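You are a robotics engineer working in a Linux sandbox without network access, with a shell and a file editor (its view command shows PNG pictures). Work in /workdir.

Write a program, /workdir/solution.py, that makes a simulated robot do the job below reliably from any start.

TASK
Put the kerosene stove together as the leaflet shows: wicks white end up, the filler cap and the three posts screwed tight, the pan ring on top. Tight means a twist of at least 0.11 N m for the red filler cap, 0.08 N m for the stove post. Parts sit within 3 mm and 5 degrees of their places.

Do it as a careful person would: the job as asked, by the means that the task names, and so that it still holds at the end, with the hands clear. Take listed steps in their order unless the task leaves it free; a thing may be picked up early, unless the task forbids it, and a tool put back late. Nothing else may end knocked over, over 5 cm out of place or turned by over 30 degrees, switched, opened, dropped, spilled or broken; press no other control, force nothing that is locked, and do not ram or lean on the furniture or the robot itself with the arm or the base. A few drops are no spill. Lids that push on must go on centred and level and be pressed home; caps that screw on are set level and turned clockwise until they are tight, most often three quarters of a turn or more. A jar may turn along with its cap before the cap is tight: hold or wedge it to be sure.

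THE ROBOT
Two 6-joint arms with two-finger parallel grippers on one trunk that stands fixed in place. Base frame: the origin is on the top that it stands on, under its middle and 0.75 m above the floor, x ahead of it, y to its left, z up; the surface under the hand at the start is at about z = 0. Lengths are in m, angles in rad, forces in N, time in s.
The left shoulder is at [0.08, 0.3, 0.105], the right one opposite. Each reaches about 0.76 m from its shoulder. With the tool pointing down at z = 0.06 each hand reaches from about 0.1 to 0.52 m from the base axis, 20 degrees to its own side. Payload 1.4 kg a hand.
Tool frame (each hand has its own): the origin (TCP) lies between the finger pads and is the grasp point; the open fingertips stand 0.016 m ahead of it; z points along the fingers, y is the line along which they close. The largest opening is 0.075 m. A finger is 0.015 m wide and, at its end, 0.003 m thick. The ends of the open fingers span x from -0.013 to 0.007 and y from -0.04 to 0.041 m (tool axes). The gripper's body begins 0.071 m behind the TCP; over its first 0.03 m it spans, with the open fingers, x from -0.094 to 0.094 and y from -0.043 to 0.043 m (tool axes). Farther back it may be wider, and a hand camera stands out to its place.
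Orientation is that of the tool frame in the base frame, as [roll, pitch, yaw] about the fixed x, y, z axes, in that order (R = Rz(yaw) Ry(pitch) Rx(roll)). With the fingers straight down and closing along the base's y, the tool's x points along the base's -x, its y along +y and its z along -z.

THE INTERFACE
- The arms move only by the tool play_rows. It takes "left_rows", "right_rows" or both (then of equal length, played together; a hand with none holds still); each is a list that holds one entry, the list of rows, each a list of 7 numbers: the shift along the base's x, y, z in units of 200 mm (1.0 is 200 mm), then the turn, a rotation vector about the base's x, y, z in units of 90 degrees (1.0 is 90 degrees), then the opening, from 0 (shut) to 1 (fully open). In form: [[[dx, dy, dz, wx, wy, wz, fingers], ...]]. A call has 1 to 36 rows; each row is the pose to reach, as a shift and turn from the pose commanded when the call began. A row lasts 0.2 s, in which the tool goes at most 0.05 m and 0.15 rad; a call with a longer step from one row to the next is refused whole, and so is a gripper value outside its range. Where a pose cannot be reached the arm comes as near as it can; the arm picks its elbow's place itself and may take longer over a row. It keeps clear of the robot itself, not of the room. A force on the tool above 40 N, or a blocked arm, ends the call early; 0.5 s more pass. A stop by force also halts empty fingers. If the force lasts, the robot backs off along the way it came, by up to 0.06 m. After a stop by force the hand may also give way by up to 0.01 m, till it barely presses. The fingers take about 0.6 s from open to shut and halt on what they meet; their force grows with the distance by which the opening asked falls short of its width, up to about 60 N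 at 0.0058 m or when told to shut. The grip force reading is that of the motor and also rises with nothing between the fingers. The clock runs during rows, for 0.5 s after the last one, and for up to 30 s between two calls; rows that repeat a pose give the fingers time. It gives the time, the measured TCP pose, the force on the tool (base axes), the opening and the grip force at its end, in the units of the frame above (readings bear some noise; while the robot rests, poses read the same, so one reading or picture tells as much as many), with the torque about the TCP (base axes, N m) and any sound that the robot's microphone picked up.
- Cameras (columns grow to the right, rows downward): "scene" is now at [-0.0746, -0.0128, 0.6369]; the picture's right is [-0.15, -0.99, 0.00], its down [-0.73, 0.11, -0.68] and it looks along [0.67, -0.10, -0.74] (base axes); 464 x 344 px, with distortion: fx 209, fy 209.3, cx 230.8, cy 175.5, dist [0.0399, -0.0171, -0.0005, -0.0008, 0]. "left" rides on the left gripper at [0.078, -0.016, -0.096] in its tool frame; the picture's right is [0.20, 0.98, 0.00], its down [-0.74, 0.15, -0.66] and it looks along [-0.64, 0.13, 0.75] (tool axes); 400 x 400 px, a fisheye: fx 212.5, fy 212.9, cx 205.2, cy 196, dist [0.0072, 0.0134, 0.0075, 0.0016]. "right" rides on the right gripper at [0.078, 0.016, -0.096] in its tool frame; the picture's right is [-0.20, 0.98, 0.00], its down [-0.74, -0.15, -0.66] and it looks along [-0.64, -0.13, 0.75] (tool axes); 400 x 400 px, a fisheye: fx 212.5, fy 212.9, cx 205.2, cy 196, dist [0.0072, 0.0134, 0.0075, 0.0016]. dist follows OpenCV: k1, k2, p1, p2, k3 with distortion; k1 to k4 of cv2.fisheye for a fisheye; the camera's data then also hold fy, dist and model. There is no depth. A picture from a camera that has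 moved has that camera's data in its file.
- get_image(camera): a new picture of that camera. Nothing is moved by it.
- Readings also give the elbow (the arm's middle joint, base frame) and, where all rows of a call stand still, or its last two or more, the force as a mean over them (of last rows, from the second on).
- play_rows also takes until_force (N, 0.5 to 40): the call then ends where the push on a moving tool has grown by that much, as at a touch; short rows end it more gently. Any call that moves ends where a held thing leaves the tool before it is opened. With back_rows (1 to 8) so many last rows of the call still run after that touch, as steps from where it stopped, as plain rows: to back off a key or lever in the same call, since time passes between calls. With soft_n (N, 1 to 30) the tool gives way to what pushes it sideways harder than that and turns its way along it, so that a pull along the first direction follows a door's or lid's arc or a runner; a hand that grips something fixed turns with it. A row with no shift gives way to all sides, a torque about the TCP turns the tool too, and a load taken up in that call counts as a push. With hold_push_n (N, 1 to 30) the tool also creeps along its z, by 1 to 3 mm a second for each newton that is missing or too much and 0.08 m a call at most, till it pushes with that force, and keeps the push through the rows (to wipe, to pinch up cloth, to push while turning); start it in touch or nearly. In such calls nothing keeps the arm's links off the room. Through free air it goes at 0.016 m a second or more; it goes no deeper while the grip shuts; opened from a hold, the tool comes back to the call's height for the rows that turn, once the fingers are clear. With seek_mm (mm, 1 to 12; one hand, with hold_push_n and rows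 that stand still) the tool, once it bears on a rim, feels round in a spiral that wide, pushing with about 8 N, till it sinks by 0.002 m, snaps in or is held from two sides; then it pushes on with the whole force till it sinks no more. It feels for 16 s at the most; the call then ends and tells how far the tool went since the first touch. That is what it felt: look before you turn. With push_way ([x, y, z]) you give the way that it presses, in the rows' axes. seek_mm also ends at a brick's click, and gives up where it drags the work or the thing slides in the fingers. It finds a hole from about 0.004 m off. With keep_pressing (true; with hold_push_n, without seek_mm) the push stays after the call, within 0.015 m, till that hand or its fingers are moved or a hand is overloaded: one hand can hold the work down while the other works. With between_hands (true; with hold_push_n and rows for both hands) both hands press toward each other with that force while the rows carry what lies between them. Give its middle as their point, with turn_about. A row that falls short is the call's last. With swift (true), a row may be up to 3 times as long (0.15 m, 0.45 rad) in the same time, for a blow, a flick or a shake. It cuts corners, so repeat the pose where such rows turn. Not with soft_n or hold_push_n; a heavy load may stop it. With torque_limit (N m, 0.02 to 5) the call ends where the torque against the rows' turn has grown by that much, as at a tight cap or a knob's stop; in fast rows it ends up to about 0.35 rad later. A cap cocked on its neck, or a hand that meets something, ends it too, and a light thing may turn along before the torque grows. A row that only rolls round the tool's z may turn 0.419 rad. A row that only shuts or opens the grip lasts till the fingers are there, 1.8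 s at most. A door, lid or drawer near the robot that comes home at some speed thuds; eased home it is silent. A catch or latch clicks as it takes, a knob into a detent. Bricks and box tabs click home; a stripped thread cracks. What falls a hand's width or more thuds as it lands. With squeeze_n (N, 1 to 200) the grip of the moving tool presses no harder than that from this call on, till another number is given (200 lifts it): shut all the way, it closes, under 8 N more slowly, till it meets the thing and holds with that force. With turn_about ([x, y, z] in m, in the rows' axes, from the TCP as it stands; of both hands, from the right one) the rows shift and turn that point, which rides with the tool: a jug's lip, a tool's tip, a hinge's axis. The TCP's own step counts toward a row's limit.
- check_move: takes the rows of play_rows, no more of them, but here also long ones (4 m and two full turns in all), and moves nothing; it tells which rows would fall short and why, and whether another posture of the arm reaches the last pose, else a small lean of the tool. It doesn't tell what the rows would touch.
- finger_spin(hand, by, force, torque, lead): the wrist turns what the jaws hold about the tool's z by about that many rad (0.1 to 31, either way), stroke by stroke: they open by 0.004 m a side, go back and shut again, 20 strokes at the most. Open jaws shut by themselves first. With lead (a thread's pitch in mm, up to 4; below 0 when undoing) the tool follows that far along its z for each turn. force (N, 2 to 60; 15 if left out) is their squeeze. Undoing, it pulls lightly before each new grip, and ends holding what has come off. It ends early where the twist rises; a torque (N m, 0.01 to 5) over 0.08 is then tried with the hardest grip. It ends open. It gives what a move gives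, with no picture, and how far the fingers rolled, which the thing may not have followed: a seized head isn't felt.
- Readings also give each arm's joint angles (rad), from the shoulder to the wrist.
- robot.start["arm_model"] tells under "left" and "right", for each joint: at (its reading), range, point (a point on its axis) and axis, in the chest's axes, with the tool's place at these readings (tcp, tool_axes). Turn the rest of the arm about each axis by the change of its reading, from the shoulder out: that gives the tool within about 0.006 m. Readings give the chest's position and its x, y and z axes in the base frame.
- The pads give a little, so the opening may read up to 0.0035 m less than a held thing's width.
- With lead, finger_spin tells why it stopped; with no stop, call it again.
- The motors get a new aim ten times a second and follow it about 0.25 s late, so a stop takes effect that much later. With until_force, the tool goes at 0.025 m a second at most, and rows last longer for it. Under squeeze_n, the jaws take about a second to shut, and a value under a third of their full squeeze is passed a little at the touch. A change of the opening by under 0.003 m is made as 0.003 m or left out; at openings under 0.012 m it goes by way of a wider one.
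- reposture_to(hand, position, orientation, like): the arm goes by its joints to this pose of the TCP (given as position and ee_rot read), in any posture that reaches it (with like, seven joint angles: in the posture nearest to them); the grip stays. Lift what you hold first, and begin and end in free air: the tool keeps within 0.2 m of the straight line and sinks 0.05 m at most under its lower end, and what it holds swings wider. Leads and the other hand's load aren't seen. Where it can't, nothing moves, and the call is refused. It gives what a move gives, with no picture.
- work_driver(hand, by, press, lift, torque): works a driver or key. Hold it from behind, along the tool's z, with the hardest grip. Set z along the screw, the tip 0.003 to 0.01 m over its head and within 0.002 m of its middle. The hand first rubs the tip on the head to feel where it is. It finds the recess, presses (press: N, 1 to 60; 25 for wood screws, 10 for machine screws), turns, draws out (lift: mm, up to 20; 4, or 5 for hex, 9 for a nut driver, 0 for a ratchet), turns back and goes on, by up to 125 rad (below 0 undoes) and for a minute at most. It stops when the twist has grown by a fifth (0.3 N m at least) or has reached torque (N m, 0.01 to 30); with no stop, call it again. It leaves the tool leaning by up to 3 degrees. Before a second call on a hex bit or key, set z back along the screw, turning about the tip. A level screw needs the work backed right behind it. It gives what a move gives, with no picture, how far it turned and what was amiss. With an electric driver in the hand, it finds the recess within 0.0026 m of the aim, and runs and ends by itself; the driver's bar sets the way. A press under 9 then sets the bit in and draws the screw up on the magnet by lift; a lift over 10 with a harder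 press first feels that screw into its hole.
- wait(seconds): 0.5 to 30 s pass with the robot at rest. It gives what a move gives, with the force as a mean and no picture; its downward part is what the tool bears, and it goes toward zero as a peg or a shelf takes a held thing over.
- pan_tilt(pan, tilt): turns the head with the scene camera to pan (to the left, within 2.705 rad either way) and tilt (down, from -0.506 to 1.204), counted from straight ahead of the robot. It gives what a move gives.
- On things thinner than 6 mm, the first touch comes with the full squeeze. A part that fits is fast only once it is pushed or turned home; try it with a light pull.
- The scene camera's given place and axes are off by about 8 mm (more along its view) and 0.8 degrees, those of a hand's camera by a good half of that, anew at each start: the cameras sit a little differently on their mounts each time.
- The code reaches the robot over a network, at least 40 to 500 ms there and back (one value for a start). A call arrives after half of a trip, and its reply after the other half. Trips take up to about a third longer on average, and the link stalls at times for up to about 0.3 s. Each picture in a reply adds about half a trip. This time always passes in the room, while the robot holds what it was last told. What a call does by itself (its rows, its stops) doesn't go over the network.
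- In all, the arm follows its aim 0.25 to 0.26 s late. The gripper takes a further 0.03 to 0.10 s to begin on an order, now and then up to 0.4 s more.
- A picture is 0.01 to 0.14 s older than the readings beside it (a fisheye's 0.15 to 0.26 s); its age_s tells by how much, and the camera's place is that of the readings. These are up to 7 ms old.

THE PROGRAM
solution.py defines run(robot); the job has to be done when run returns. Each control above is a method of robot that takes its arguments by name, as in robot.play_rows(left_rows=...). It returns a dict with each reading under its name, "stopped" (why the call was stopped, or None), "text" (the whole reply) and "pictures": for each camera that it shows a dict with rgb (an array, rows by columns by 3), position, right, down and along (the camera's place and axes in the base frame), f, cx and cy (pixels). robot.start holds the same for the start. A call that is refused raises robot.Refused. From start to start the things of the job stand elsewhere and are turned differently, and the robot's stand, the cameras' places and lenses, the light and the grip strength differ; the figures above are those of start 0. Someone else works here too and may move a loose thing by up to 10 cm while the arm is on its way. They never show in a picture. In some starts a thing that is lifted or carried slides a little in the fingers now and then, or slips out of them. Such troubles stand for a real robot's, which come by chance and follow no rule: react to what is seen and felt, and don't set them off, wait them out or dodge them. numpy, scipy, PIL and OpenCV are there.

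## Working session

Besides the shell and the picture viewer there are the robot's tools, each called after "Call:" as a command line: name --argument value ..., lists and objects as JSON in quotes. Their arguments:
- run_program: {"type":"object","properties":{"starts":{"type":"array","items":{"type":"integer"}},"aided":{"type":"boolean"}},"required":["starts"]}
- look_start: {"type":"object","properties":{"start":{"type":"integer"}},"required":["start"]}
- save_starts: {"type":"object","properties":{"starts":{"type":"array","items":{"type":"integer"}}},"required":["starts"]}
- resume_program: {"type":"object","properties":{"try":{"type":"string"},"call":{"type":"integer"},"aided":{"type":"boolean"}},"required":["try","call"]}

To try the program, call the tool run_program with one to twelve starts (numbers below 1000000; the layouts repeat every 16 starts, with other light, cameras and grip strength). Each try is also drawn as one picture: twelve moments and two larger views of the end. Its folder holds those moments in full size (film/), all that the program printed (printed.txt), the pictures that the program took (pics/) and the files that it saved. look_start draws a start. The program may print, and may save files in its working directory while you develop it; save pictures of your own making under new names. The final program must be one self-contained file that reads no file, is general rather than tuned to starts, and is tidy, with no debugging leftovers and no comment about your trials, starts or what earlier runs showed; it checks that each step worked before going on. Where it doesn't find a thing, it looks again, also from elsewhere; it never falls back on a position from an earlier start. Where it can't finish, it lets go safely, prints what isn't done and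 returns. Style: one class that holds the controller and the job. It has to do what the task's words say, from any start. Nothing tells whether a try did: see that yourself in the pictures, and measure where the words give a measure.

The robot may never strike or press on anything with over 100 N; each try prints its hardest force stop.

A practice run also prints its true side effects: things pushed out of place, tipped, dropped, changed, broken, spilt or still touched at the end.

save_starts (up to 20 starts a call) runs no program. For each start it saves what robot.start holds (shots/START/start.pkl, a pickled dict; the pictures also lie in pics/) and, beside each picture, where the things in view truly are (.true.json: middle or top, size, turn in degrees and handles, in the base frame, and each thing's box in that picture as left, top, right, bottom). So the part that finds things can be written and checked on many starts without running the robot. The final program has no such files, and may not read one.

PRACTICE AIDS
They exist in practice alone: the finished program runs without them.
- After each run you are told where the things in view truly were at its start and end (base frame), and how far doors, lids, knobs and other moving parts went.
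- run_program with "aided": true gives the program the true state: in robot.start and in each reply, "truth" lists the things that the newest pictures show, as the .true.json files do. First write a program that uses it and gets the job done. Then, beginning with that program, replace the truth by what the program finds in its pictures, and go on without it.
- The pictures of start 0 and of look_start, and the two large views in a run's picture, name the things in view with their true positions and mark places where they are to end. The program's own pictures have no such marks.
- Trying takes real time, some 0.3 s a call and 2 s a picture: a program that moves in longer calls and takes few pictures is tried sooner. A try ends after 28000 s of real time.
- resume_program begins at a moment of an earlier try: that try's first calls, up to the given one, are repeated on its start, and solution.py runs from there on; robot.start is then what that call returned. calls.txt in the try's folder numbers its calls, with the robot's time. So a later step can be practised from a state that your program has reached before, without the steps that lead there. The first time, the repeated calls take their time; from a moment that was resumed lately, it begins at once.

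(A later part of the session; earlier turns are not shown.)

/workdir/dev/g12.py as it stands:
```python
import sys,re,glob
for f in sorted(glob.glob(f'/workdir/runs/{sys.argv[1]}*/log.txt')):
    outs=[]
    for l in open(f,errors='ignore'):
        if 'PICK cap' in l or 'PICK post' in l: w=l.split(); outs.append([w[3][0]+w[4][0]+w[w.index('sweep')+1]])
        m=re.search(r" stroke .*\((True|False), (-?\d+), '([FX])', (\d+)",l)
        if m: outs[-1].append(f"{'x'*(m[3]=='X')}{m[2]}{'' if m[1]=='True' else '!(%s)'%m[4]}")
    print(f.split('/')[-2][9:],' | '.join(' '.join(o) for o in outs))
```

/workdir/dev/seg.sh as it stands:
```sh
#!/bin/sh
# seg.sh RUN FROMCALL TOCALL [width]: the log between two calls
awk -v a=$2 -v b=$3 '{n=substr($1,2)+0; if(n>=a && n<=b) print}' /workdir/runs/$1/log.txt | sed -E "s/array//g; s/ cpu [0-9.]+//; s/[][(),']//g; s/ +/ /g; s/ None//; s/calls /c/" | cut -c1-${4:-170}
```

View /workdir/tmp/a.png

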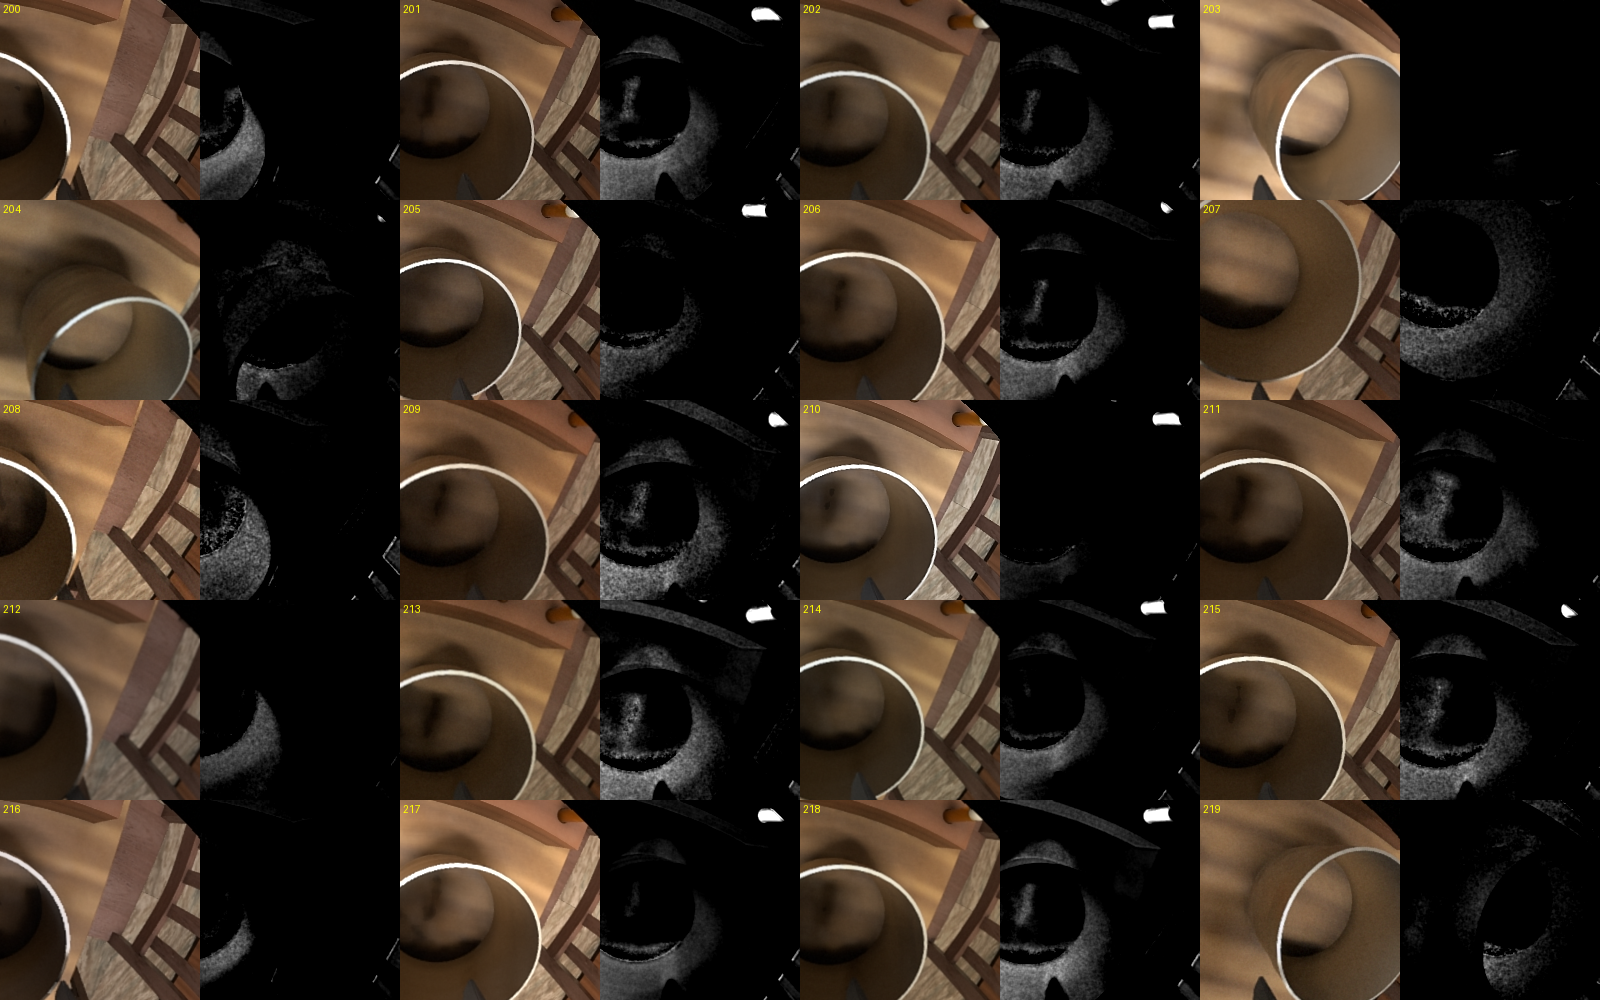

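Call:
run_program --starts '[32,33,34,35,36,37,38,39,41,43,44,47]' --aided true

```text
start 32: the program ran to its end; ended at 1823 s after 723 calls; force stops 0; side effects: none; picture: runs/015_start32/film.png
truly, at the start (base frame, m): stove tank middle [0.32, -0.05, 0.064], turned -90.0 degrees; wick tube middle [0.26, 0.12, 0.066], turned -90.0 degrees; wick tube middle [0.26, 0.162, 0.066], turned -90.0 degrees; wick tube middle [0.26, 0.33, 0.066], turned -90.0 degrees; wick tube middle [0.26, 0.204, 0.066], turned -90.0 degrees; wick tube middle [0.26, 0.246, 0.066], turned -90.0 degrees; wide pierced sleeve middle [0.27, -0.405, 0.052], turned 0.0 degrees; wick tube middle [0.26, 0.288, 0.066], turned -90.0 degrees; narrow pierced sleeve middle [0.255, -0.295, 0.052], turned 0.0 degrees; black pan ring middle [0.44, -0.325, 0.02], turned -90.0 degrees; heat shield middle [0.383, 0.27, 0.056], turned 2.0 degrees; flame spreader middle [0.23, -0.215, 0.022], turned 0.0 degrees; red filler cap middle [0.365, 0.135, 0.017], turned 0.0 degrees; stove post middle [0.487, 0.03, 0.085], turned -90.0 degrees; stove post middle [0.487, -0.05, 0.085], turned -90.0 degrees; stove post middle [0.487, -0.13, 0.085], turned -90.0 degrees
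truly, at the end (base frame, m): stove tank middle [0.32, -0.045, 0.064], turned -92.0 degrees; wide pierced sleeve middle [0.319, -0.047, 0.152], turned 69.0 degrees; narrow pierced sleeve middle [0.32, -0.046, 0.152], turned 58.0 degrees; black pan ring middle [0.32, -0.044, 0.222], turned 28.0 degrees; heat shield middle [0.32, -0.045, 0.156], turned -33.0 degrees; flame spreader middle [0.32, -0.046, 0.2], turned 47.0 degrees; red filler cap middle [0.223, -0.041, 0.077], turned -35.0 degrees; stove post middle [0.278, 0.034, 0.149], turned -84.0 degrees; stove post middle [0.272, -0.121, 0.149], turned -111.0 degrees; stove post middle [0.41, -0.049, 0.149], turned -112.0 degrees; kerosene stove board middle [0.465, -0.05, 0.029], turned -90.0 degrees; kerosene stove leaflet middle [0.646, -0.056, 0.142], turned -90.0 degrees
the heat shield isn't home
the heat shield isn't home
the pan ring slipped out of the right hand
The stove is assembled.
calls 723 pics 220 real 4230 cpu 120 MB 319

start 33: the program ran to its end; ended at 1470 s after 603 calls; force stops 0; side effects: none; picture: runs/015_start33/film.png
truly, at the start (base frame, m): stove tank middle [0.32, 0.0, 0.064], turned -90.0 degrees; wick tube middle [0.26, 0.17, 0.066], turned -90.0 degrees; wick tube middle [0.26, 0.212, 0.066], turned -90.0 degrees; wick tube middle [0.26, 0.38, 0.066], turned -90.0 degrees; wick tube middle [0.26, 0.254, 0.066], turned -90.0 degrees; wick tube middle [0.26, 0.296, 0.066], turned -90.0 degrees; wide pierced sleeve middle [0.27, -0.355, 0.052], turned 0.0 degrees; wick tube middle [0.26, 0.338, 0.066], turned -90.0 degrees; narrow pierced sleeve middle [0.255, -0.245, 0.052], turned 0.0 degrees; black pan ring middle [0.44, -0.275, 0.02], turned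 -90.0 degrees; heat shield middle [0.385, 0.32, 0.056], turned 0.0 degrees; flame spreader middle [0.23, -0.165, 0.022], turned 0.0 degrees; red filler cap middle [0.365, 0.185, 0.017], turned 0.0 degrees; stove post middle [0.487, 0.08, 0.085], turned -90.0 degrees; stove post middle [0.487, 0.0, 0.085], turned -90.0 degrees; stove post middle [0.487, -0.08, 0.085], turned -90.0 degrees
truly, at the end (base frame, m): stove tank middle [0.32, 0.0, 0.064], turned -90.0 degrees; wide pierced sleeve middle [0.319, 0.0, 0.152], turned 79.0 degrees; narrow pierced sleeve middle [0.321, -0.001, 0.152], turned 50.0 degrees; black pan ring middle [0.32, 0.0, 0.222], turned -90.0 degrees; heat shield middle [0.32, 0.0, 0.156], turned -62.0 degrees; flame spreader middle [0.322, 0.0, 0.2], turned 20.0 degrees; red filler cap middle [0.223, 0.0, 0.077], turned -18.0 degrees; stove post middle [0.275, 0.078, 0.149], turned -82.0 degrees; stove post middle [0.275, -0.078, 0.149], turned -98.0 degrees; stove post middle [0.41, 0.0, 0.149], turned -110.0 degrees; kerosene stove board middle [0.465, 0.0, 0.029], turned -90.0 degrees
The stove is assembled.
calls 603 pics 187 real 3107 cpu 103 MB 319

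start 34: the program ran to its end; ended at 2145 s after 791 calls; force stops 0; side effects: none; picture: runs/015_start34/film.png
truly, at the start (base frame, m): stove tank middle [0.32, 0.0, 0.064], turned -90.0 degrees; wick tube middle [0.26, 0.17, 0.066], turned -90.0 degrees; wick tube middle [0.26, 0.212, 0.066], turned -90.0 degrees; wick tube middle [0.26, 0.38, 0.066], turned -90.0 degrees; wick tube middle [0.26, 0.254, 0.066], turned -90.0 degrees; wick tube middle [0.26, 0.296, 0.066], turned -90.0 degrees; wide pierced sleeve middle [0.27, -0.355, 0.052], turned 0.0 degrees; wick tube middle [0.26, 0.338, 0.066], turned -90.0 degrees; narrow pierced sleeve middle [0.255, -0.245, 0.052], turned 0.0 degrees; black pan ring middle [0.44, -0.275, 0.02], turned -90.0 degrees; heat shield middle [0.385, 0.32, 0.056], turned 0.0 degrees; flame spreader middle [0.23, -0.165, 0.022], turned 0.0 degrees; red filler cap middle [0.365, 0.185, 0.017], turned 0.0 degrees; stove post middle [0.487, 0.08, 0.085], turned -90.0 degrees; stove post middle [0.487, 0.0, 0.085], turned -90.0 degrees; stove post middle [0.487, -0.08, 0.085], turned -90.0 degrees
truly, at the end (base frame, m): stove tank middle [0.32, 0.0, 0.064], turned -92.0 degrees; wide pierced sleeve middle [0.319, 0.001, 0.152], turned 74.0 degrees; narrow pierced sleeve middle [0.32, -0.001, 0.152], turned 48.0 degrees; black pan ring middle [0.32, 0.001, 0.222], turned -92.0 degrees; heat shield middle [0.32, 0.0, 0.156], turned -66.0 degrees; flame spreader middle [0.321, -0.001, 0.2], turned 27.0 degrees; red filler cap middle [0.223, 0.004, 0.077], turned -20.0 degrees; stove post middle [0.41, -0.004, 0.149], turned -73.0 degrees; stove post middle [0.278, 0.08, 0.149], turned -81.0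 degrees; stove post middle [0.272, -0.076, 0.149], turned -101.0 degrees; kerosene stove board middle [0.465, 0.0, 0.029], turned -90.0 degrees
the post isn't home
the post isn't home
The stove is assembled.
calls 791 pics 199 real 4929 cpu 105 MB 319

start 35: the program ran to its end; ended at 2262 s after 1009 calls; force stops 0; side effects: none; picture: runs/015_start35/film.png
truly, at the start (base frame, m): stove tank middle [0.32, 0.0, 0.064], turned -90.0 degrees; wick tube middle [0.26, 0.17, 0.066], turned -90.0 degrees; wick tube middle [0.26, 0.212, 0.066], turned -90.0 degrees; wick tube middle [0.26, 0.38, 0.066], turned -90.0 degrees; wick tube middle [0.26, 0.254, 0.066], turned -90.0 degrees; wick tube middle [0.26, 0.296, 0.066], turned -90.0 degrees; wide pierced sleeve middle [0.27, -0.355, 0.052], turned 0.0 degrees; wick tube middle [0.26, 0.338, 0.066], turned -90.0 degrees; narrow pierced sleeve middle [0.255, -0.245, 0.052], turned 0.0 degrees; black pan ring middle [0.44, -0.275, 0.02], turned -90.0 degrees; heat shield middle [0.385, 0.32, 0.056], turned 0.0 degrees; flame spreader middle [0.23, -0.165, 0.022], turned 0.0 degrees; red filler cap middle [0.365, 0.185, 0.017], turned 0.0 degrees; stove post middle [0.487, 0.08, 0.085], turned -90.0 degrees; stove post middle [0.487, 0.0, 0.085], turned -90.0 degrees; stove post middle [0.487, -0.08, 0.085], turned -90.0 degrees
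truly, at the end (base frame, m): stove tank middle [0.32, 0.002, 0.064], turned -91.0 degrees; wide pierced sleeve middle [0.319, 0.003, 0.152], turned 76.0 degrees; narrow pierced sleeve middle [0.32, 0.002, 0.152], turned 49.0 degrees; black pan ring middle [0.32, 0.002, 0.222], turned -90.0 degrees; heat shield middle [0.32, 0.002, 0.156], turned -55.0 degrees; flame spreader middle [0.321, 0.002, 0.2], turned 28.0 degrees; red filler cap middle [0.223, 0.004, 0.077], turned -19.0 degrees; stove post middle [0.41, 0.0, 0.149], turned -72.0 degrees; stove post middle [0.274, -0.075, 0.149], turned -82.0 degrees; stove post middle [0.277, 0.081, 0.149], turned -89.0 degrees; kerosene stove board middle [0.465, 0.0, 0.029], turned -90.0 degrees
the pan ring won't go on
the pan ring won't go on
The stove is assembled.
calls 1009 pics 296 real 5445 cpu 213 MB 320

start 36: the program ran to its end; ended at 926 s after 467 calls; force stops 0; side effects: none; picture: runs/015_start36/film.png
truly, at the start (base frame, m): stove tank middle [0.32, -0.05, 0.064], turned -90.0 degrees; wick tube middle [0.26, 0.12, 0.066], turned -90.0 degrees; wick tube middle [0.26, 0.162, 0.066], turned -90.0 degrees; wick tube middle [0.26, 0.33, 0.066], turned -90.0 degrees; wick tube middle [0.26, 0.204, 0.066], turned -90.0 degrees; wick tube middle [0.26, 0.246, 0.066], turned -90.0 degrees; wide pierced sleeve middle [0.27, -0.405, 0.052], turned 0.0 degrees; wick tube middle [0.26, 0.288, 0.066], turned -90.0 degrees; narrow pierced sleeve middle [0.255, -0.295, 0.052], turned 0.0 degrees; black pan ring middle [0.44, -0.325, 0.02], turned -90.0 degrees; heat shield middle [0.381, 0.269, 0.056], turned 4.0 degrees; flame spreader middle [0.23, -0.215, 0.022], turned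 0.0 degrees; red filler cap middle [0.365, 0.135, 0.017], turned 0.0 degrees; stove post middle [0.487, 0.03, 0.085], turned -90.0 degrees; stove post middle [0.487, -0.05, 0.085], turned -90.0 degrees; stove post middle [0.487, -0.13, 0.085], turned -90.0 degrees
truly, at the end (base frame, m): stove tank middle [0.32, -0.049, 0.064], turned -90.0 degrees; wide pierced sleeve middle [0.32, -0.048, 0.152], turned 66.0 degrees; narrow pierced sleeve middle [0.32, -0.048, 0.152], turned 60.0 degrees; black pan ring middle [0.44, -0.325, 0.02], turned -90.0 degrees; heat shield middle [0.381, 0.269, 0.056], turned 4.0 degrees; flame spreader middle [0.32, -0.047, 0.2], turned 38.0 degrees; red filler cap middle [0.223, -0.048, 0.077], turned -30.0 degrees; stove post middle [0.487, 0.03, 0.085], turned -90.0 degrees; stove post middle [0.488, -0.05, 0.085], turned -89.0 degrees; stove post middle [0.458, -0.108, 0.016], turned 169.0 degrees; kerosene stove board middle [0.465, -0.05, 0.029], turned -90.0 degrees; kerosene stove leaflet middle [0.646, -0.056, 0.142], turned -90.0 degrees
the right hand can't reach its goal
the post isn't where it was
the post isn't at its site
the post isn't where it was
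the post isn't where it was
the post isn't where it was
the post isn't where it was
the post isn't where it was
Stopped: the post can't be fitted. Not fitted: post, post, post, heat shield, pan ring
calls 467 pics 171 real 1840 cpu 76 MB 319

start 37: the program ran to its end; ended at 1564 s after 624 calls; force stops 0; side effects: none; picture: runs/015_start37/film.png
truly, at the start (base frame, m): stove tank middle [0.32, 0.0, 0.064], turned -90.0 degrees; wick tube middle [0.26, 0.17, 0.066], turned -90.0 degrees; wick tube middle [0.26, 0.212, 0.066], turned -90.0 degrees; wick tube middle [0.26, 0.38, 0.066], turned -90.0 degrees; wick tube middle [0.26, 0.254, 0.066], turned -90.0 degrees; wick tube middle [0.26, 0.296, 0.066], turned -90.0 degrees; wide pierced sleeve middle [0.27, -0.355, 0.052], turned 0.0 degrees; wick tube middle [0.26, 0.338, 0.066], turned -90.0 degrees; narrow pierced sleeve middle [0.255, -0.245, 0.052], turned 0.0 degrees; black pan ring middle [0.44, -0.275, 0.02], turned -90.0 degrees; heat shield middle [0.385, 0.32, 0.056], turned 0.0 degrees; flame spreader middle [0.23, -0.165, 0.022], turned 0.0 degrees; red filler cap middle [0.365, 0.185, 0.017], turned 0.0 degrees; stove post middle [0.487, 0.08, 0.085], turned -90.0 degrees; stove post middle [0.487, 0.0, 0.085], turned -90.0 degrees; stove post middle [0.487, -0.08, 0.085], turned -90.0 degrees
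truly, at the end (base frame, m): stove tank middle [0.322, 0.0, 0.064], turned -92.0 degrees; wide pierced sleeve middle [0.322, 0.0, 0.152], turned 64.0 degrees; narrow pierced sleeve middle [0.321, 0.0, 0.152], turned 50.0 degrees; black pan ring middle [0.323, 0.001, 0.222], turned -91.0 degrees; heat shield middle [0.322, 0.0, 0.156], turned -51.0 degrees; flame spreader middle [0.321, 0.001, 0.2], turned 21.0 degrees; red filler cap middle [0.225, 0.003, 0.077], turned -20.0 degrees; stove post middle [0.412, -0.002, 0.149], turned -72.0 degrees; stove post middle [0.279, 0.079, 0.149], turned -83.0 degrees; stove post middle [0.275, -0.076, 0.149], turned -100.0 degrees; kerosene stove board middle [0.465, 0.0, 0.029], turned -90.0 degrees
The stove is assembled.
calls 624 pics 193 real 3414 cpu 103 MB 319

start 38: the program ran to its end; ended at 1689 s after 704 calls; force stops 0; side effects: none; picture: runs/015_start38/film.png
truly, at the start (base frame, m): stove tank middle [0.32, 0.0, 0.064], turned -90.0 degrees; wick tube middle [0.26, 0.17, 0.066], turned -90.0 degrees; wick tube middle [0.26, 0.212, 0.066], turned -90.0 degrees; wick tube middle [0.26, 0.38, 0.066], turned -90.0 degrees; wick tube middle [0.26, 0.254, 0.066], turned -90.0 degrees; wick tube middle [0.26, 0.296, 0.066], turned -90.0 degrees; wide pierced sleeve middle [0.27, -0.355, 0.052], turned 0.0 degrees; wick tube middle [0.26, 0.338, 0.066], turned -90.0 degrees; narrow pierced sleeve middle [0.255, -0.245, 0.052], turned 0.0 degrees; black pan ring middle [0.44, -0.275, 0.02], turned -90.0 degrees; heat shield middle [0.385, 0.32, 0.056], turned 0.0 degrees; flame spreader middle [0.23, -0.165, 0.022], turned 0.0 degrees; red filler cap middle [0.365, 0.185,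 0.017], turned 0.0 degrees; stove post middle [0.487, 0.08, 0.085], turned -90.0 degrees; stove post middle [0.487, 0.0, 0.085], turned -90.0 degrees; stove post middle [0.487, -0.08, 0.085], turned -90.0 degrees
truly, at the end (base frame, m): stove tank middle [0.318, 0.0, 0.064], turned -91.0 degrees; wide pierced sleeve middle [0.316, 0.001, 0.152], turned 71.0 degrees; narrow pierced sleeve middle [0.319, 0.0, 0.152], turned 48.0 degrees; black pan ring middle [0.319, 0.001, 0.222], turned -91.0 degrees; heat shield middle [0.318, 0.0, 0.156], turned -52.0 degrees; flame spreader middle [0.32, 0.0, 0.2], turned 30.0 degrees; red filler cap middle [0.221, 0.002, 0.077], turned -18.0 degrees; stove post middle [0.274, 0.079, 0.149], turned -72.0 degrees; stove post middle [0.272, -0.077, 0.149], turned -98.0 degrees; stove post middle [0.408, -0.001, 0.149], turned -112.0 degrees; kerosene stove board middle [0.465, 0.0, 0.029], turned -90.0 degrees
the post won't go on
The stove is assembled.
calls 704 pics 224 real 3621 cpu 113 MB 319

start 39: the program ran to its end; ended at 1635 s after 694 calls; force stops 0; side effects: none; picture: runs/015_start39/film.png
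truly, at the start (base frame, m): stove tank middle [0.32, 0.0, 0.064], turned -90.0 degrees; wick tube middle [0.26, 0.17, 0.066], turned -90.0 degrees; wick tube middle [0.26, 0.212, 0.066], turned -90.0 degrees; wick tube middle [0.26, 0.38, 0.066], turned -90.0 degrees; wick tube middle [0.26, 0.254, 0.066], turned -90.0 degrees; wick tube middle [0.26, 0.296, 0.066], turned -90.0 degrees; wide pierced sleeve middle [0.27, -0.355, 0.052], turned 0.0 degrees; wick tube middle [0.26, 0.338, 0.066], turned -90.0 degrees; narrow pierced sleeve middle [0.255, -0.245, 0.052], turned 0.0 degrees; black pan ring middle [0.44, -0.275, 0.02], turned -90.0 degrees; heat shield middle [0.385, 0.32, 0.056], turned 0.0 degrees; flame spreader middle [0.23, -0.165, 0.022], turned 0.0 degrees; red filler cap middle [0.365, 0.185, 0.017], turned 0.0 degrees; stove post middle [0.487, 0.08, 0.085], turned -90.0 degrees; stove post middle [0.487, 0.0, 0.085], turned -90.0 degrees; stove post middle [0.487, -0.08, 0.085], turned -90.0 degrees
truly, at the end (base frame, m): stove tank middle [0.323, 0.001, 0.064], turned -92.0 degrees; wide pierced sleeve middle [0.322, 0.002, 0.152], turned 75.0 degrees; narrow pierced sleeve middle [0.322, 0.001, 0.152], turned 39.0 degrees; black pan ring middle [0.324, 0.001, 0.222], turned -91.0 degrees; heat shield middle [0.323, 0.001, 0.156], turned -51.0 degrees; flame spreader middle [0.322, 0.0, 0.2], turned 20.0 degrees; red filler cap middle [0.226, 0.004, 0.077], turned -20.0 degrees; stove post middle [0.413, -0.002, 0.149], turned -71.0 degrees; stove post middle [0.28, 0.08, 0.149], turned -81.0 degrees; stove post middle [0.276, -0.076, 0.149], turned -101.0 degrees; kerosene stove board middle [0.465, 0.0, 0.029], turned -90.0 degrees
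The stove is assembled.
calls 694 pics 195 real 3446 cpu 102 MB 325

start 41: the program ran to its end; ended at 1921 s after 756 calls; force stops 0; side effects: none; picture: runs/015_start41/film.png
truly, at the start (base frame, m): stove tank middle [0.32, 0.0, 0.064], turned -90.0 degrees; wick tube middle [0.26, 0.17, 0.066], turned -90.0 degrees; wick tube middle [0.26, 0.212, 0.066], turned -90.0 degrees; wick tube middle [0.26, 0.38, 0.066], turned -90.0 degrees; wick tube middle [0.26, 0.254, 0.066], turned -90.0 degrees; wick tube middle [0.26, 0.296, 0.066], turned -90.0 degrees; wide pierced sleeve middle [0.27, -0.355, 0.052], turned 0.0 degrees; wick tube middle [0.26, 0.338, 0.066], turned -90.0 degrees; narrow pierced sleeve middle [0.255, -0.245, 0.052], turned 0.0 degrees; black pan ring middle [0.44, -0.275, 0.02], turned -90.0 degrees; heat shield middle [0.385, 0.32, 0.056], turned 0.0 degrees; flame spreader middle [0.23, -0.165, 0.022], turned 0.0 degrees; red filler cap middle [0.365, 0.185, 0.017], turned 0.0 degrees; stove post middle [0.487, 0.08, 0.085], turned -90.0 degrees; stove post middle [0.487, 0.0, 0.085], turned -90.0 degrees; stove post middle [0.487, -0.08, 0.085], turned -90.0 degrees
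truly, at the end (base frame, m): stove tank middle [0.321, -0.003, 0.064], turned -89.0 degrees; wick tube middle [0.303, -0.035, 0.099], turned -161.0 degrees; wide pierced sleeve middle [0.32, -0.003, 0.152], turned 68.0 degrees; narrow pierced sleeve middle [0.321, -0.003, 0.152], turned 50.0 degrees; black pan ring middle [0.44, -0.275, 0.02], turned -90.0 degrees; heat shield middle [0.41, 0.149, 0.082], turned -20.0 degrees; flame spreader middle [0.322, -0.002, 0.2], turned 31.0 degrees; red filler cap middle [0.224, -0.004, 0.077], turned -20.0 degrees; stove post middle [0.275, 0.075, 0.149], turned -80.0 degrees; stove post middle [0.276, -0.081, 0.149], turned -82.0 degrees; stove post middle [0.411, -0.002, 0.149], turned -107.0 degrees; kerosene stove board middle [0.465, 0.0, 0.029], turned -90.0 degrees; kerosene stove leaflet middle [0.646, -0.006, 0.142], turned -90.0 degrees
the heat shield slipped out of the left hand
no heat shield is to be found
no heat shield is to be found
no heat shield is to be found
no heat shield is to be found
no heat shield is to be found
no heat shield is to be found
Stopped: the heat shield can't be fitted. Not fitted: heat shield, pan ring
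calls 756 pics 238 real 4008 cpu 139 MB 561

start 43: the program ran to its end; ended at 1334 s after 560 calls; force stops 0; side effects: none; picture: runs/015_start43/film.png
truly, at the start (base frame, m): stove tank middle [0.27, 0.0, 0.064], turned -90.0 degrees; wick tube middle [0.21, 0.17, 0.066], turned -90.0 degrees; wick tube middle [0.21, 0.212, 0.066], turned -90.0 degrees; wick tube middle [0.21, 0.254, 0.066], turned -90.0 degrees; wick tube middle [0.21, 0.296, 0.066], turned -90.0 degrees; wide pierced sleeve middle [0.22, -0.355, 0.052], turned 0.0 degrees; wick tube middle [0.21, 0.338, 0.066], turned -90.0 degrees; narrow pierced sleeve middle [0.205, -0.245, 0.052], turned 0.0 degrees; black pan ring middle [0.39, -0.275, 0.02], turned -90.0 degrees; heat shield middle [0.335, 0.32, 0.056], turned 0.0 degrees; flame spreader middle [0.18, -0.165, 0.022], turned 0.0 degrees; red filler cap middle [0.315, 0.185, 0.017], turned 0.0 degrees; stove post middle [0.437, 0.08, 0.085], turned -90.0 degrees; stove post middle [0.437, 0.0, 0.085], turned -90.0 degrees; stove post middle [0.437, -0.08, 0.085], turned -90.0 degrees; kerosene stove board middle [0.415, 0.0, 0.029], turned -90.0 degrees
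truly, at the end (base frame, m): stove tank middle [0.268, 0.005, 0.064], turned -92.0 degrees; wick tube middle [0.249, -0.026, 0.099], turned 106.0 degrees; wide pierced sleeve middle [0.268, 0.006, 0.152], turned 102.0 degrees; wick tube middle [0.231, 0.005, 0.099], turned -168.0 degrees; narrow pierced sleeve middle [0.268, 0.005, 0.152], turned 67.0 degrees; black pan ring middle [0.39, -0.275, 0.02], turned -90.0 degrees; heat shield middle [0.335, 0.32, 0.056], turned 0.0 degrees; flame spreader middle [0.269, 0.005, 0.2], turned 28.0 degrees; red filler cap middle [0.171, 0.008, 0.077], turned -50.0 degrees; stove post middle [0.358, 0.001, 0.149], turned -83.0 degrees; stove post middle [0.413, 0.096, 0.016], turned 102.0 degrees; stove post middle [0.225, 0.084, 0.149], turned -90.0 degrees; kerosene stove board middle [0.415, 0.0, 0.029], turned -90.0 degrees; kerosene stove leaflet middle [0.596, -0.006, 0.142], turned -90.0 degrees
the right hand finds no clear way
the right hand finds no clear way
the post isn't where it was
the post isn't where it was
the post isn't where it was
the post isn't where it was
the post isn't where it was
Stopped: the post can't be fitted. Not fitted: post, heat shield, pan ring
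calls 560 pics 189 real 2665 cpu 89 MB 319

start 44: the program ran to its end; ended at 2336 s after 827 calls; force stops 0; side effects: none; picture: runs/015_start44/film.png
truly, at the start (base frame, m): stove tank middle [0.32, 0.05, 0.064], turned -90.0 degrees; wick tube middle [0.26, 0.22, 0.066], turned -90.0 degrees; wick tube middle [0.26, 0.262, 0.066], turned -90.0 degrees; wick tube middle [0.26, 0.43, 0.066], turned -90.0 degrees; wick tube middle [0.26, 0.304, 0.066], turned -90.0 degrees; wick tube middle [0.26, 0.346, 0.066], turned -90.0 degrees; wide pierced sleeve middle [0.27, -0.305, 0.052], turned 0.0 degrees; wick tube middle [0.26, 0.388, 0.066], turned -90.0 degrees; narrow pierced sleeve middle [0.255, -0.195, 0.052], turned 0.0 degrees; black pan ring middle [0.44, -0.225, 0.02], turned -90.0 degrees; heat shield middle [0.385, 0.37, 0.056], turned 0.0 degrees; flame spreader middle [0.23, -0.115, 0.022], turned 0.0 degrees; red filler cap middle [0.365, 0.235, 0.017], turned 0.0 degrees; stove post middle [0.487, 0.13, 0.085], turned -90.0 degrees; stove post middle [0.487, 0.05, 0.085], turned -90.0 degrees; stove post middle [0.487, -0.03, 0.085], turned -90.0 degrees
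truly, at the end (base frame, m): stove tank middle [0.318, 0.048, 0.064], turned -91.0 degrees; wide pierced sleeve middle [0.317, 0.049, 0.152], turned 64.0 degrees; narrow pierced sleeve middle [0.318, 0.047, 0.152], turned 28.0 degrees; black pan ring middle [0.44, -0.225, 0.02], turned -90.0 degrees; heat shield middle [0.385, 0.37, 0.056], turned 0.0 degrees; flame spreader middle [0.317, 0.047, 0.2], turned -2.0 degrees; red filler cap middle [0.221, 0.05, 0.077], turned -20.0 degrees; stove post middle [0.408, 0.046, 0.149], turned -63.0 degrees; stove post middle [0.272, -0.029, 0.149], turned -100.0 degrees; stove post middle [0.275, 0.127, 0.149], turned -92.0 degrees; kerosene stove board middle [0.464, 0.05, 0.029], turned -90.0 degrees; kerosene stove leaflet middle [0.646, 0.044, 0.142], turned -90.0 degrees
the post isn't home
the post isn't home
the right hand has lost its grip on the post
the right hand has lost its grip on the post
the post isn't home
the right hand has lost its grip on the post
the post isn't home
Stopped: the post can't be fitted. Not fitted: post, heat shield, pan ring
calls 827 pics 182 real 5535 cpu 89 MB 316

start 47: the program ran to its end; ended at 1747 s after 613 calls; force stops 0; side effects: none; picture: runs/015_start47/film.png
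truly, at the start (base frame, m): stove tank middle [0.27, 0.0, 0.064], turned -90.0 degrees; wick tube middle [0.21, 0.17, 0.066], turned -90.0 degrees; wick tube middle [0.21, 0.212, 0.066], turned -90.0 degrees; wick tube middle [0.21, 0.254, 0.066], turned -90.0 degrees; wick tube middle [0.21, 0.296, 0.066], turned -90.0 degrees; wide pierced sleeve middle [0.22, -0.355, 0.052], turned 0.0 degrees; wick tube middle [0.21, 0.338, 0.066], turned -90.0 degrees; narrow pierced sleeve middle [0.205, -0.245, 0.052], turned 0.0 degrees; black pan ring middle [0.39, -0.275, 0.02], turned -90.0 degrees; heat shield middle [0.334, 0.32, 0.056], turned 0.0 degrees; flame spreader middle [0.18, -0.165, 0.022], turned 0.0 degrees; red filler cap middle [0.315, 0.185, 0.017], turned 0.0 degrees; stove post middle [0.437, 0.08, 0.085], turned -90.0 degrees; stove post middle [0.437, 0.0, 0.085], turned -90.0 degrees; stove post middle [0.437, -0.08, 0.085], turned -90.0 degrees; kerosene stove board middle [0.415, 0.0, 0.029], turned -90.0 degrees
truly, at the end (base frame, m): stove tank middle [0.272, 0.003, 0.064], turned -95.0 degrees; wide pierced sleeve middle [0.271, 0.004, 0.152], turned 42.0 degrees; narrow pierced sleeve middle [0.271, 0.003, 0.152], turned 68.0 degrees; black pan ring middle [0.272, 0.003, 0.222], turned -94.0 degrees; heat shield middle [0.272, 0.003, 0.156], turned -65.0 degrees; flame spreader middle [0.271, 0.004, 0.2], turned -35.0 degrees; red filler cap middle [0.175, 0.011, 0.077], turned -52.0 degrees; stove post middle [0.361, -0.005, 0.149], turned -76.0 degrees; stove post middle [0.221, -0.071, 0.149], turned -94.0 degrees; stove post middle [0.233, 0.084, 0.149], turned -78.0 degrees; kerosene stove board middle [0.415, 0.0, 0.029],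 turned -90.0 degrees; kerosene stove leaflet middle [0.596, -0.006, 0.142], turned -90.0 degrees
The stove is assembled.
calls 613 pics 188 real 3746 cpu 103 MB 316
```

```bash
cd /workdir; python3 dev/g12.py 015 | cut -c1-420; grep -n PRINT runs/015_start36/log.txt | head -3; n=$(grep "PICK post" runs/015_start36/log.txt | head -1 | sed -E 's/^\[([0-9]+)\].*/\1/'); dev/seg.sh 015_start36 $n $((n+40)) 200
```

```text
32 cr60 60 60 11!(1176) x59 x58 | pr60 22!(1435) x22 x22 | pl120 63!(1446) x23 x23 | pr120 47!(1433) x23 x22
33 cl60 60 25!(1127) x58 x58 | pr60 33!(1441) x22 x23 | pl120 64!(1443) x23 x24 | pr120 22!(1401) x23 x23
34 cl60 49!(1092) x58 x59 | pl60 34!(1434) x22 x22 | pl120 62!(1444) x23 x23 | pr60 31!(1438) x23 x23 | pr60 3!(1386) x23 59 59 59 x23 | pr60 4!(1377) x22 3!(1403) x22 3!(1428) x22 4!(1454) x22 4!(1480) x22 4!(1507) x22 4!(1533) x22 3!(1558) x22 3!(1583) x22 x22
35 cl60 59 8!(1108) x58 12!(1178) x58 x58 | pl60 34!(1433) x22 x22 | pr60 30!(1426) x22 x23 | pl60 22!(1439) x23 x23
36 cr60 60 60 60 18!(1243) x59 x59 | pr120 | pr120 | pr120 | pr120 | pr120 | pr120 | pr120
37 cl60 17!(1060) x59 x58 | pl120 65!(1435) x22 x22 | pl120 64!(1448) x23 x23 | pr120 51!(1433) x24 x23
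38 cl60 39!(1083) x58 x56 | pr60 34!(1428) x23 x23 | pl120 60!(1443) x23 x23 | pr60 19!(1410) x24 x22
39 cl60 16!(1063) x60 x59 | pl60 25!(1429) x22 x22 | pl120 62!(1442) x23 x23 | pr120 59!(1436) x23 x23
41 cl60 60 51!(1154) x57 x58 | pr60 18!(1423) x23 x22 | pl120 63!(1438) x23 x23 | pl60 36!(1453) x23 x23
43 cl120 120 46!(1180) x58 x58 | pl120 64!(1438) x22 x22 | pr60 30!(1431) x23 x23 | pl60 | pr60 | pl60 | pl60 | pl60 | pl60
44 cl60 60 4!(1111) x58 58 59 58 58 59 x59 | pl60 35!(1443) x23 x23 | pr60 33!(1434) x23 x23 | pr120 63!(1440) x23 x24 | pr120 5!(1382) x22 4!(1408) x22 119 6!(1556) x22 59 x23 | pr120 | pr120 | pr120 2!(1328) x22 11!(1361) x23 x22 | pr120 | pr120 2!(1477) x22 33!(1532) x23 x23
47 cl120 119 53!(1187) x58 x58 | pl120 63!(1441) x23 x23 | pr60 25!(1424) x22 x22 | pr60 33!(1456) x23 x22
287:[403] PRINT the right hand can't reach its goal
293:[408] PRINT the post isn't where it was
297:[414] PRINT the post isn't at its site
331 SEAT spreader reg 216/248 230/254 cert 0.67 -0.4 1.9 -1.2 -0.1 -0.3 -0. TRUE 0. 2. 178 tilt 0 yaw 37.0 tank 0.319 -0.049 -91.0 mine 334. -56.9 0.1 t 695.2 
331 checkpoint step10
331 === PICK post right score 1.20 pitch 42 az 54 40 sweep 120 167.4 -80.3 -0. t 695.2
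332 travel c1 right -5.2 2.3 -3.7 t 701.4
334 glide c1 right True 0.6 3.1 5.2 -0.3 -0.1 0.3
339 settle c5 -2.2 -0.6 -1.5 -2.9 2.7 0.7
340 set_fingers c1 right gap 0.0143 28.3
340 picked cert 0.64 166.7 -80. -2.6 0.1 0. 59.5 gap 0.0143 TRUE 168. -81. 0 tilt 0 
341 lift c1 right 0.045 z 0.176
342 travel c1 left 0.1 1.3 0.2 t 719.4
344 travel c1 right -1.1 2. -4.4 t 722.7
346 glide c1 right True 0.9 2.6 -3.1 0.3 0.5 0.1
348 find_held c2 reg 48/55 46/55 229/295 84 93 111 131 at 93.3 3.4 86.3 0.8 -0.2 40.4 pinch -2.3 0.3 121.3 TRUE 95. 3. 87 tilt 0 
353 settle c5 0.1 0.2 -1.5 -0.4 1. 1.2
355 find_held c2 reg 53/60 228/297 106 120 113 130 at 90.8 -0.1 85.1 0.5 -0.3 41.3 pinch -3.5 0.4 122.4 TRUE 92. 0. 85 tilt 0 
357 settle c2 0.3 0. -0.6 -0.2 1. 1.3
359 glide c1 right True 0.4 -0.5 2.4 0.5 -0.1 -0.2
361 find_held c2 reg 54/62 211/277 77 84 108 131 at 88.9 -4.2 67.2 0.6 -0.5 37.2 pinch -2.5 0.2 124. TRUE 90. 0. 69 tilt 0 
362 glide c1 right True -0.3 -2.2 -8. -0.6 1.3 -0.6
364 find_held c2 reg 51/60 222/290 80 107 115 132 at 90.5 -2.1 78.1 1.3 -1.5 38.4 pinch -1.2 -0.3 125.9 TRUE 92. 4. 81 tilt 1 
369 settle c5 0.1 0.1 0. 2.1 -0.5 -2.2
371 find_held c2 reg 49/59 226/291 67 87 104 133 at 89.4 -3.9 79.9 2.2 -1.9 35.5 pinch -0.6 -0.4 127.6 TRUE 91. 5. 84 tilt 2 
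```

```bash
cd /workdir && n=$(grep "no clear way" runs/015_start43/log.txt | head -1 | sed -E 's/^\[([0-9]+)\].*/\1/'); dev/seg.sh 015_start43 $((n-10)) $((n+22)) 200; echo; n=$(grep "slipped" runs/015_start41/log.txt | head -1 | sed -E 's/^\[([0-9]+)\].*/\1/'); dev/seg.sh 015_start41 $((n-8)) $((n+4)) 200;  echo; n=$(grep "shield isn't home" runs/015_start32/log.txt | head -1 | sed -E 's/^\[([0-9]+)\].*/\1/'); dev/seg.sh 015_start32 $((n-25)) $((n+110)) 190 | grep -v "travel\|set_fing"
```

```text
469 glide c1 left True 0.5 1.6 -1.2 0.6 0.1 0. 
471 find_held c2 reg 152/189 142/173 251/348 148 170 94 127 at -41.5 -75. 87. 1.4 -0.2 -68.7 pinch -0.2 -1.8 121.6 TRUE -44. -75. 87 tilt 1 
473 settle c2 0.6 -0. 2. 1.6 0.8 4. 
475 find_held c2 reg 141/194 254/350 148 170 99 127 at -45.4 -78.5 89.2 0.1 0. -66.4 pinch -0.1 -1.7 121.6 TRUE -46. -77. 89 tilt 1 
475 settle c0 -0.2 -0.3 1.7 1.5 0.7 3.6
477 glide c1 left True 1. -1.5 3.1 -0.5 -0.9 -0.4
479 find_held c2 reg 102/150 246/339 155 171 110 133 at -44.9 -78. 67.9 0.5 -0.7 -71.2 pinch -0.1 -1.6 123.1 TRUE -46. -77. 69 tilt 0 
479 put c15 t 1155.7
479 PRINT the right hand finds no clear way
480 lift c1 left 0.037 z 0.235
481 travel c1 left 3. 0.3 2.6 t 1167.5
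482 travel c1 right 3. -0.5 -1.7 t 1171.4
484 find_stove c4 271.8 9.1 9. 0. 0. -2.3 reg 166/206 203/221
485 travel c1 right 0.5 -0.2 2.7 t 1176.0
487 travel c1 left -0.2 3.2 4.2 t 1181.9
489 glide c1 left True 0.8 2.2 1.3 -0.1 -0.1 0.3
491 find_held c2 reg 154/194 136/178 249/342 147 168 114 125 at -41.6 -88.2 91.1 -2.9 -5.6 -68.6 pinch 0.2 -1.5 121.3 TRUE -47. -80. 90 tilt 6 
492 glide c1 left True -2. 2.1 4.2 -0.8 -0.3 -0.7
495 settle c3 -0.1 0.4 0.7 -0.2 -0.3 -1.3
497 find_held c2 reg 150/185 242/338 153 168 95 128 at -46.8 -77.9 87.7 -0.7 -2. -71.4 pinch 0.4 -1.3 121.2 TRUE -50. -75. 87 tilt 2 
498 settle c1 0. -0.3 1.7 -0.3 -1.1 -2.3
500 glide c1 left True -1.4 0.5 3.5 -0.4 -0.3 -0.5

592 glide c1 left True 1.1 2.5 -2.6 0.8 0.3 0.9
594 settle c2 0.2 1.3 -1.8 -0.4 0.9 2. 
595 set_fingers c1 left gap 0.0034 34.9
595 picked cert 0.69 69.7 321.9 0. 0. 0. -10.8 gap 0.0034 TRUE 56. 326. 0 tilt 1 
596 lift c1 left 0.045 z 0.132
597 travel c1 right -1.1 -0.1 6. t 1554.6
599 !! play_rows {stopped: stopped in row 11 left hand: the held thing left the tool; the commanded pose is now the measured one stopped in row 11 left hand: the held thing left the tool; the commande
599 PRINT the heat shield slipped out of the left hand
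600 set_fingers c1 left gap 0.0129 0.0
601 lift c1 left 0.04 z 0.366
602 travel c1 left 1.1 -0.5 2.2 t 1566.7
603 travel c1 right 1.2 -1. -1.4 t 1570.8

520 picked cert 0.77 57.2 318.4 2.3 0.2 -0.1 12.1 gap 0.0034 TRUE 61. 315. 0 tilt 1 
521 lift c1 left 0.045 z 0.133
527 glide c1 left True 1.5 2.8 -5.9 0.9 1.2 0.6
529 find_held c2 reg UNSURE34/42 380/517 182/257 322/414 91 124 61 106 at -5. 7.5 113.1 0.5 1.8 -39.4 pinch 4. 59.1 86.3 TRUE -2. 6. 112 tilt 1 
530 glide c1 left True 1.4 2.4 -3.8 0.6 0.4 0.3
533 settle c3 -0.2 0.3 3.4 -1.2 0.9 1.5
535 find_held c2 reg 187/285 331/434 90 125 74 107 at -1.8 0. 117.1 -1.3 -0.9 -39.1 pinch 4.3 59.1 85.9 TRUE -1. 1. 113 tilt 3 
537 settle c2 0. 0.4 0.2 -0.6 0.7 1.5
539 glide c1 left True -1.2 1.1 4.4 -0.2 -0.1 -0.2
541 find_held c2 reg 151/198 275/372 65 120 83 159 at -2.6 1.4 101.2 -0.6 0.6 -40.2 pinch 4.7 59. 87. TRUE 0. 1. 99 tilt 2 
541 put c20 t 1485.5
543 lift c1 left 0.04 z 0.249
545 PRINT the heat shield isnt home
545 SEAT shield reg UNSURE105/364 284/524 cert 0.50 5. -1.5 0.7 0.3 0.2 0. TRUE 0. 0. 100 tilt 0 yaw -53.0 tank 0.32 -0.045 -92.0 mine 317.8 -44.4 -2.1 t 1492.1 
549 find_stove c4 319.1 -43.4 9. 0. 0. -1.9 reg 182/231 210/294
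549 === PICK shield right score -0.39 pitch 46 az 58 40 sweep 0 3.8 -2.4 100.7 t 1503.7
552 glide c1 right True 1.5 0.4 6. 0.5 -0.5 -0.1
559 settle c7 1.7 -1.6 3.4 2.4 1.7 -4.7
560 picked cert 0.75 -1.6 2.1 98.7 -0. 0.4 59.7 gap 0.0034 TRUE 2. 0. 99 tilt 2 
561 lift c1 right 0.129 z 0.322
567 glide c1 right True -1.2 -1. -2.1 -0.1 0.4 -0.4
569 find_held c2 reg UNSURE14/16 421/583 UNSURE65/173 390/535 114 208 18 90 at -0.7 -1. 118.7 -0.4 0.1 39.5 pinch -3.3 -64.1 93.5 TRUE -2. -6. 117 tilt 6 
571 settle c2 0.1 -0.6 2.2 -1.1 1.7 -0.7
573 glide c1 right True -1.3 0.4 2.2 0. 0.2 -0.1
575 find_held c2 reg UNSURE110/245 318/430 105 204 16 73 at -1.1 11.7 99.9 0.1 -0. 38.4 pinch -8.6 -72.8 93. TRUE -3. -5. 97 tilt 7 
576 glide c1 right True 1.4 1.1 -4.4 -0. 0.3 -0.1
578 find_held c2 reg UNSURE119/241 362/521 88 236 32 91 at 1.2 1.2 115.5 0.2 0.3 39.8 pinch -8.7 -72.5 93.3 TRUE 0. -16. 114 tilt 6 
581 settle c3 -1. -0. 1.6 -0.6 0.9 0.1
583 glide c1 right True -0.7 0.4 2.5 0.1 0.2 0.1
585 find_held c2 reg UNSURE134/303 303/426 78 171 20 109 at -1.3 1.3 100.5 0.5 -0.1 40.2 pinch -8.6 -72.9 92.9 TRUE -3. -16. 98 tilt 7 
585 put c24 t 1572.4
587 lift c1 right 0.04 z 0.251
589 PRINT the heat shield isnt home
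589 SEAT shield reg 352/579 UNSURE102/318 cert 0.65 -3.6 -7. 1.7 3.8 -0.1 0. TRUE -2. -12. 98 tilt 4 yaw -65.0 tank 0.32 -0.045 -92.0 mine 319.1 -43.4 -1.9 t 1578.4 
593 find_stove c4 319.6 -42.8 9. 0. 0. -1.9 reg 215/257 203/261
593 === PICK shield right score -0.14 pitch 46 az 4 40 sweep 0 -3.8 -7.7 101.7 t 1588.1
596 glide c1 right True -1.2 0.7 7.3 1.4 -1.4 0.1
597 settle c1 -0.3 0.4 7.8 0. -1.3 1.2
598 picked cert 0.86 -3. -9.3 102.1 3.8 -0.3 10. gap 0.003 TRUE -5. -11. 98 tilt 5 
599 lift c1 right 0.126 z 0.324
605 glide c1 right True -1.8 -2.6 1.5 -0. 0.6 0.1
607 find_held c2 reg UNSURE20/22 391/573 UNSURE48/123 389/554 187 212 48 88 at -3.5 -3.2 122.1 0.4 0.7 40.3 pinch 0.8 -59.9 98.3 TRUE -1. -4. 123 tilt 1 
612 settle c5 -0. -0.9 4. -0.4 2.3 0.2
614 find_held c2 reg 62/115 389/564 193 217 20 86 at -0.6 -0.8 127.3 1.1 0.1 40.8 pinch 0.2 -60.2 98.4 TRUE 0. -2. 124 tilt 1 
619 settle c5 0.3 -0.1 4.8 -0.5 2.6 0.7
621 find_held c2 reg UNSURE62/124 388/568 196 219 20 86 at -0.2 -0.7 124.5 0.9 0.6 40.6 pinch 0.1 -60.3 98.5 TRUE 1. -1. 121 tilt 1 
625 settle c4 -0. -0. 4.5 -0.7 2.5 1.1
627 find_held c2 reg UNSURE63/127 381/563 194 217 26 87 at -0.7 -0.7 124.3 0.7 0.5 41.1 pinch 0.1 -60.3 98.5 TRUE 1. -1. 122 tilt 1 
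632 settle c5 -0.2 0.1 5. -0.6 2.6 1.3
634 glide c1 right True -1.1 -0.9 4.7 0.6 -0.2 0.2
636 find_held c2 reg 115/224 307/429 150 191 49 104 at -0.3 0.4 102.4 1.1 -0.3 40.1 pinch -0.3 -60.5 98.4 TRUE 0. -1. 100 tilt 1 
636 put c37 t 1657.4
638 lift c1 right 0.04 z 0.258
640 SEAT shield reg 331/579 UNSURE121/313 cert 0.68 -2.7 -0.3 -2.1 -0.4 0.7 -0. TRUE 0. 0. 100 tilt 0 yaw -33.0 tank 0.32 -0.045 -92.0 mine 321.2 -46.4 -3. t 1663.7 
640 checkpoint step14
640 === PICK ring right score 1.79 pitch 40 az -60 60 sweep 0 132.8 -268.7 -0. t 1663.7
643 glide c1 right True -0.6 0.4 1.8 -0.3 -1. 0.2
643 settle c0 -0.5 0.4 3.9 -0.3 -1. 0.2
644 picked cert 0.64 130.3 -268.2 0.7 -0. -0. -116.8 gap 0.0038 TRUE 119. -280. 0 tilt 0 
645 !! play_rows {stopped: stopped in row 10 right hand: the held thing left the tool; the commanded pose is now the measured one stopped in row 10 right hand: the held thing left the tool; 
645 PRINT the pan ring slipped out of the right hand
647 lift c1 right 0.04 z 0.111
651 find_stove c4 320. -43.7 9. -0. 0. -2.2 reg 188/224 204/276
655 look_for c4 ring 125.5 -276.7 -0. -0. -0. 3.8
655 === PICK ring right score 1.80 pitch 40 az -58 60 sweep 0 125.5 -276.7 -0. t 1703.5
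```

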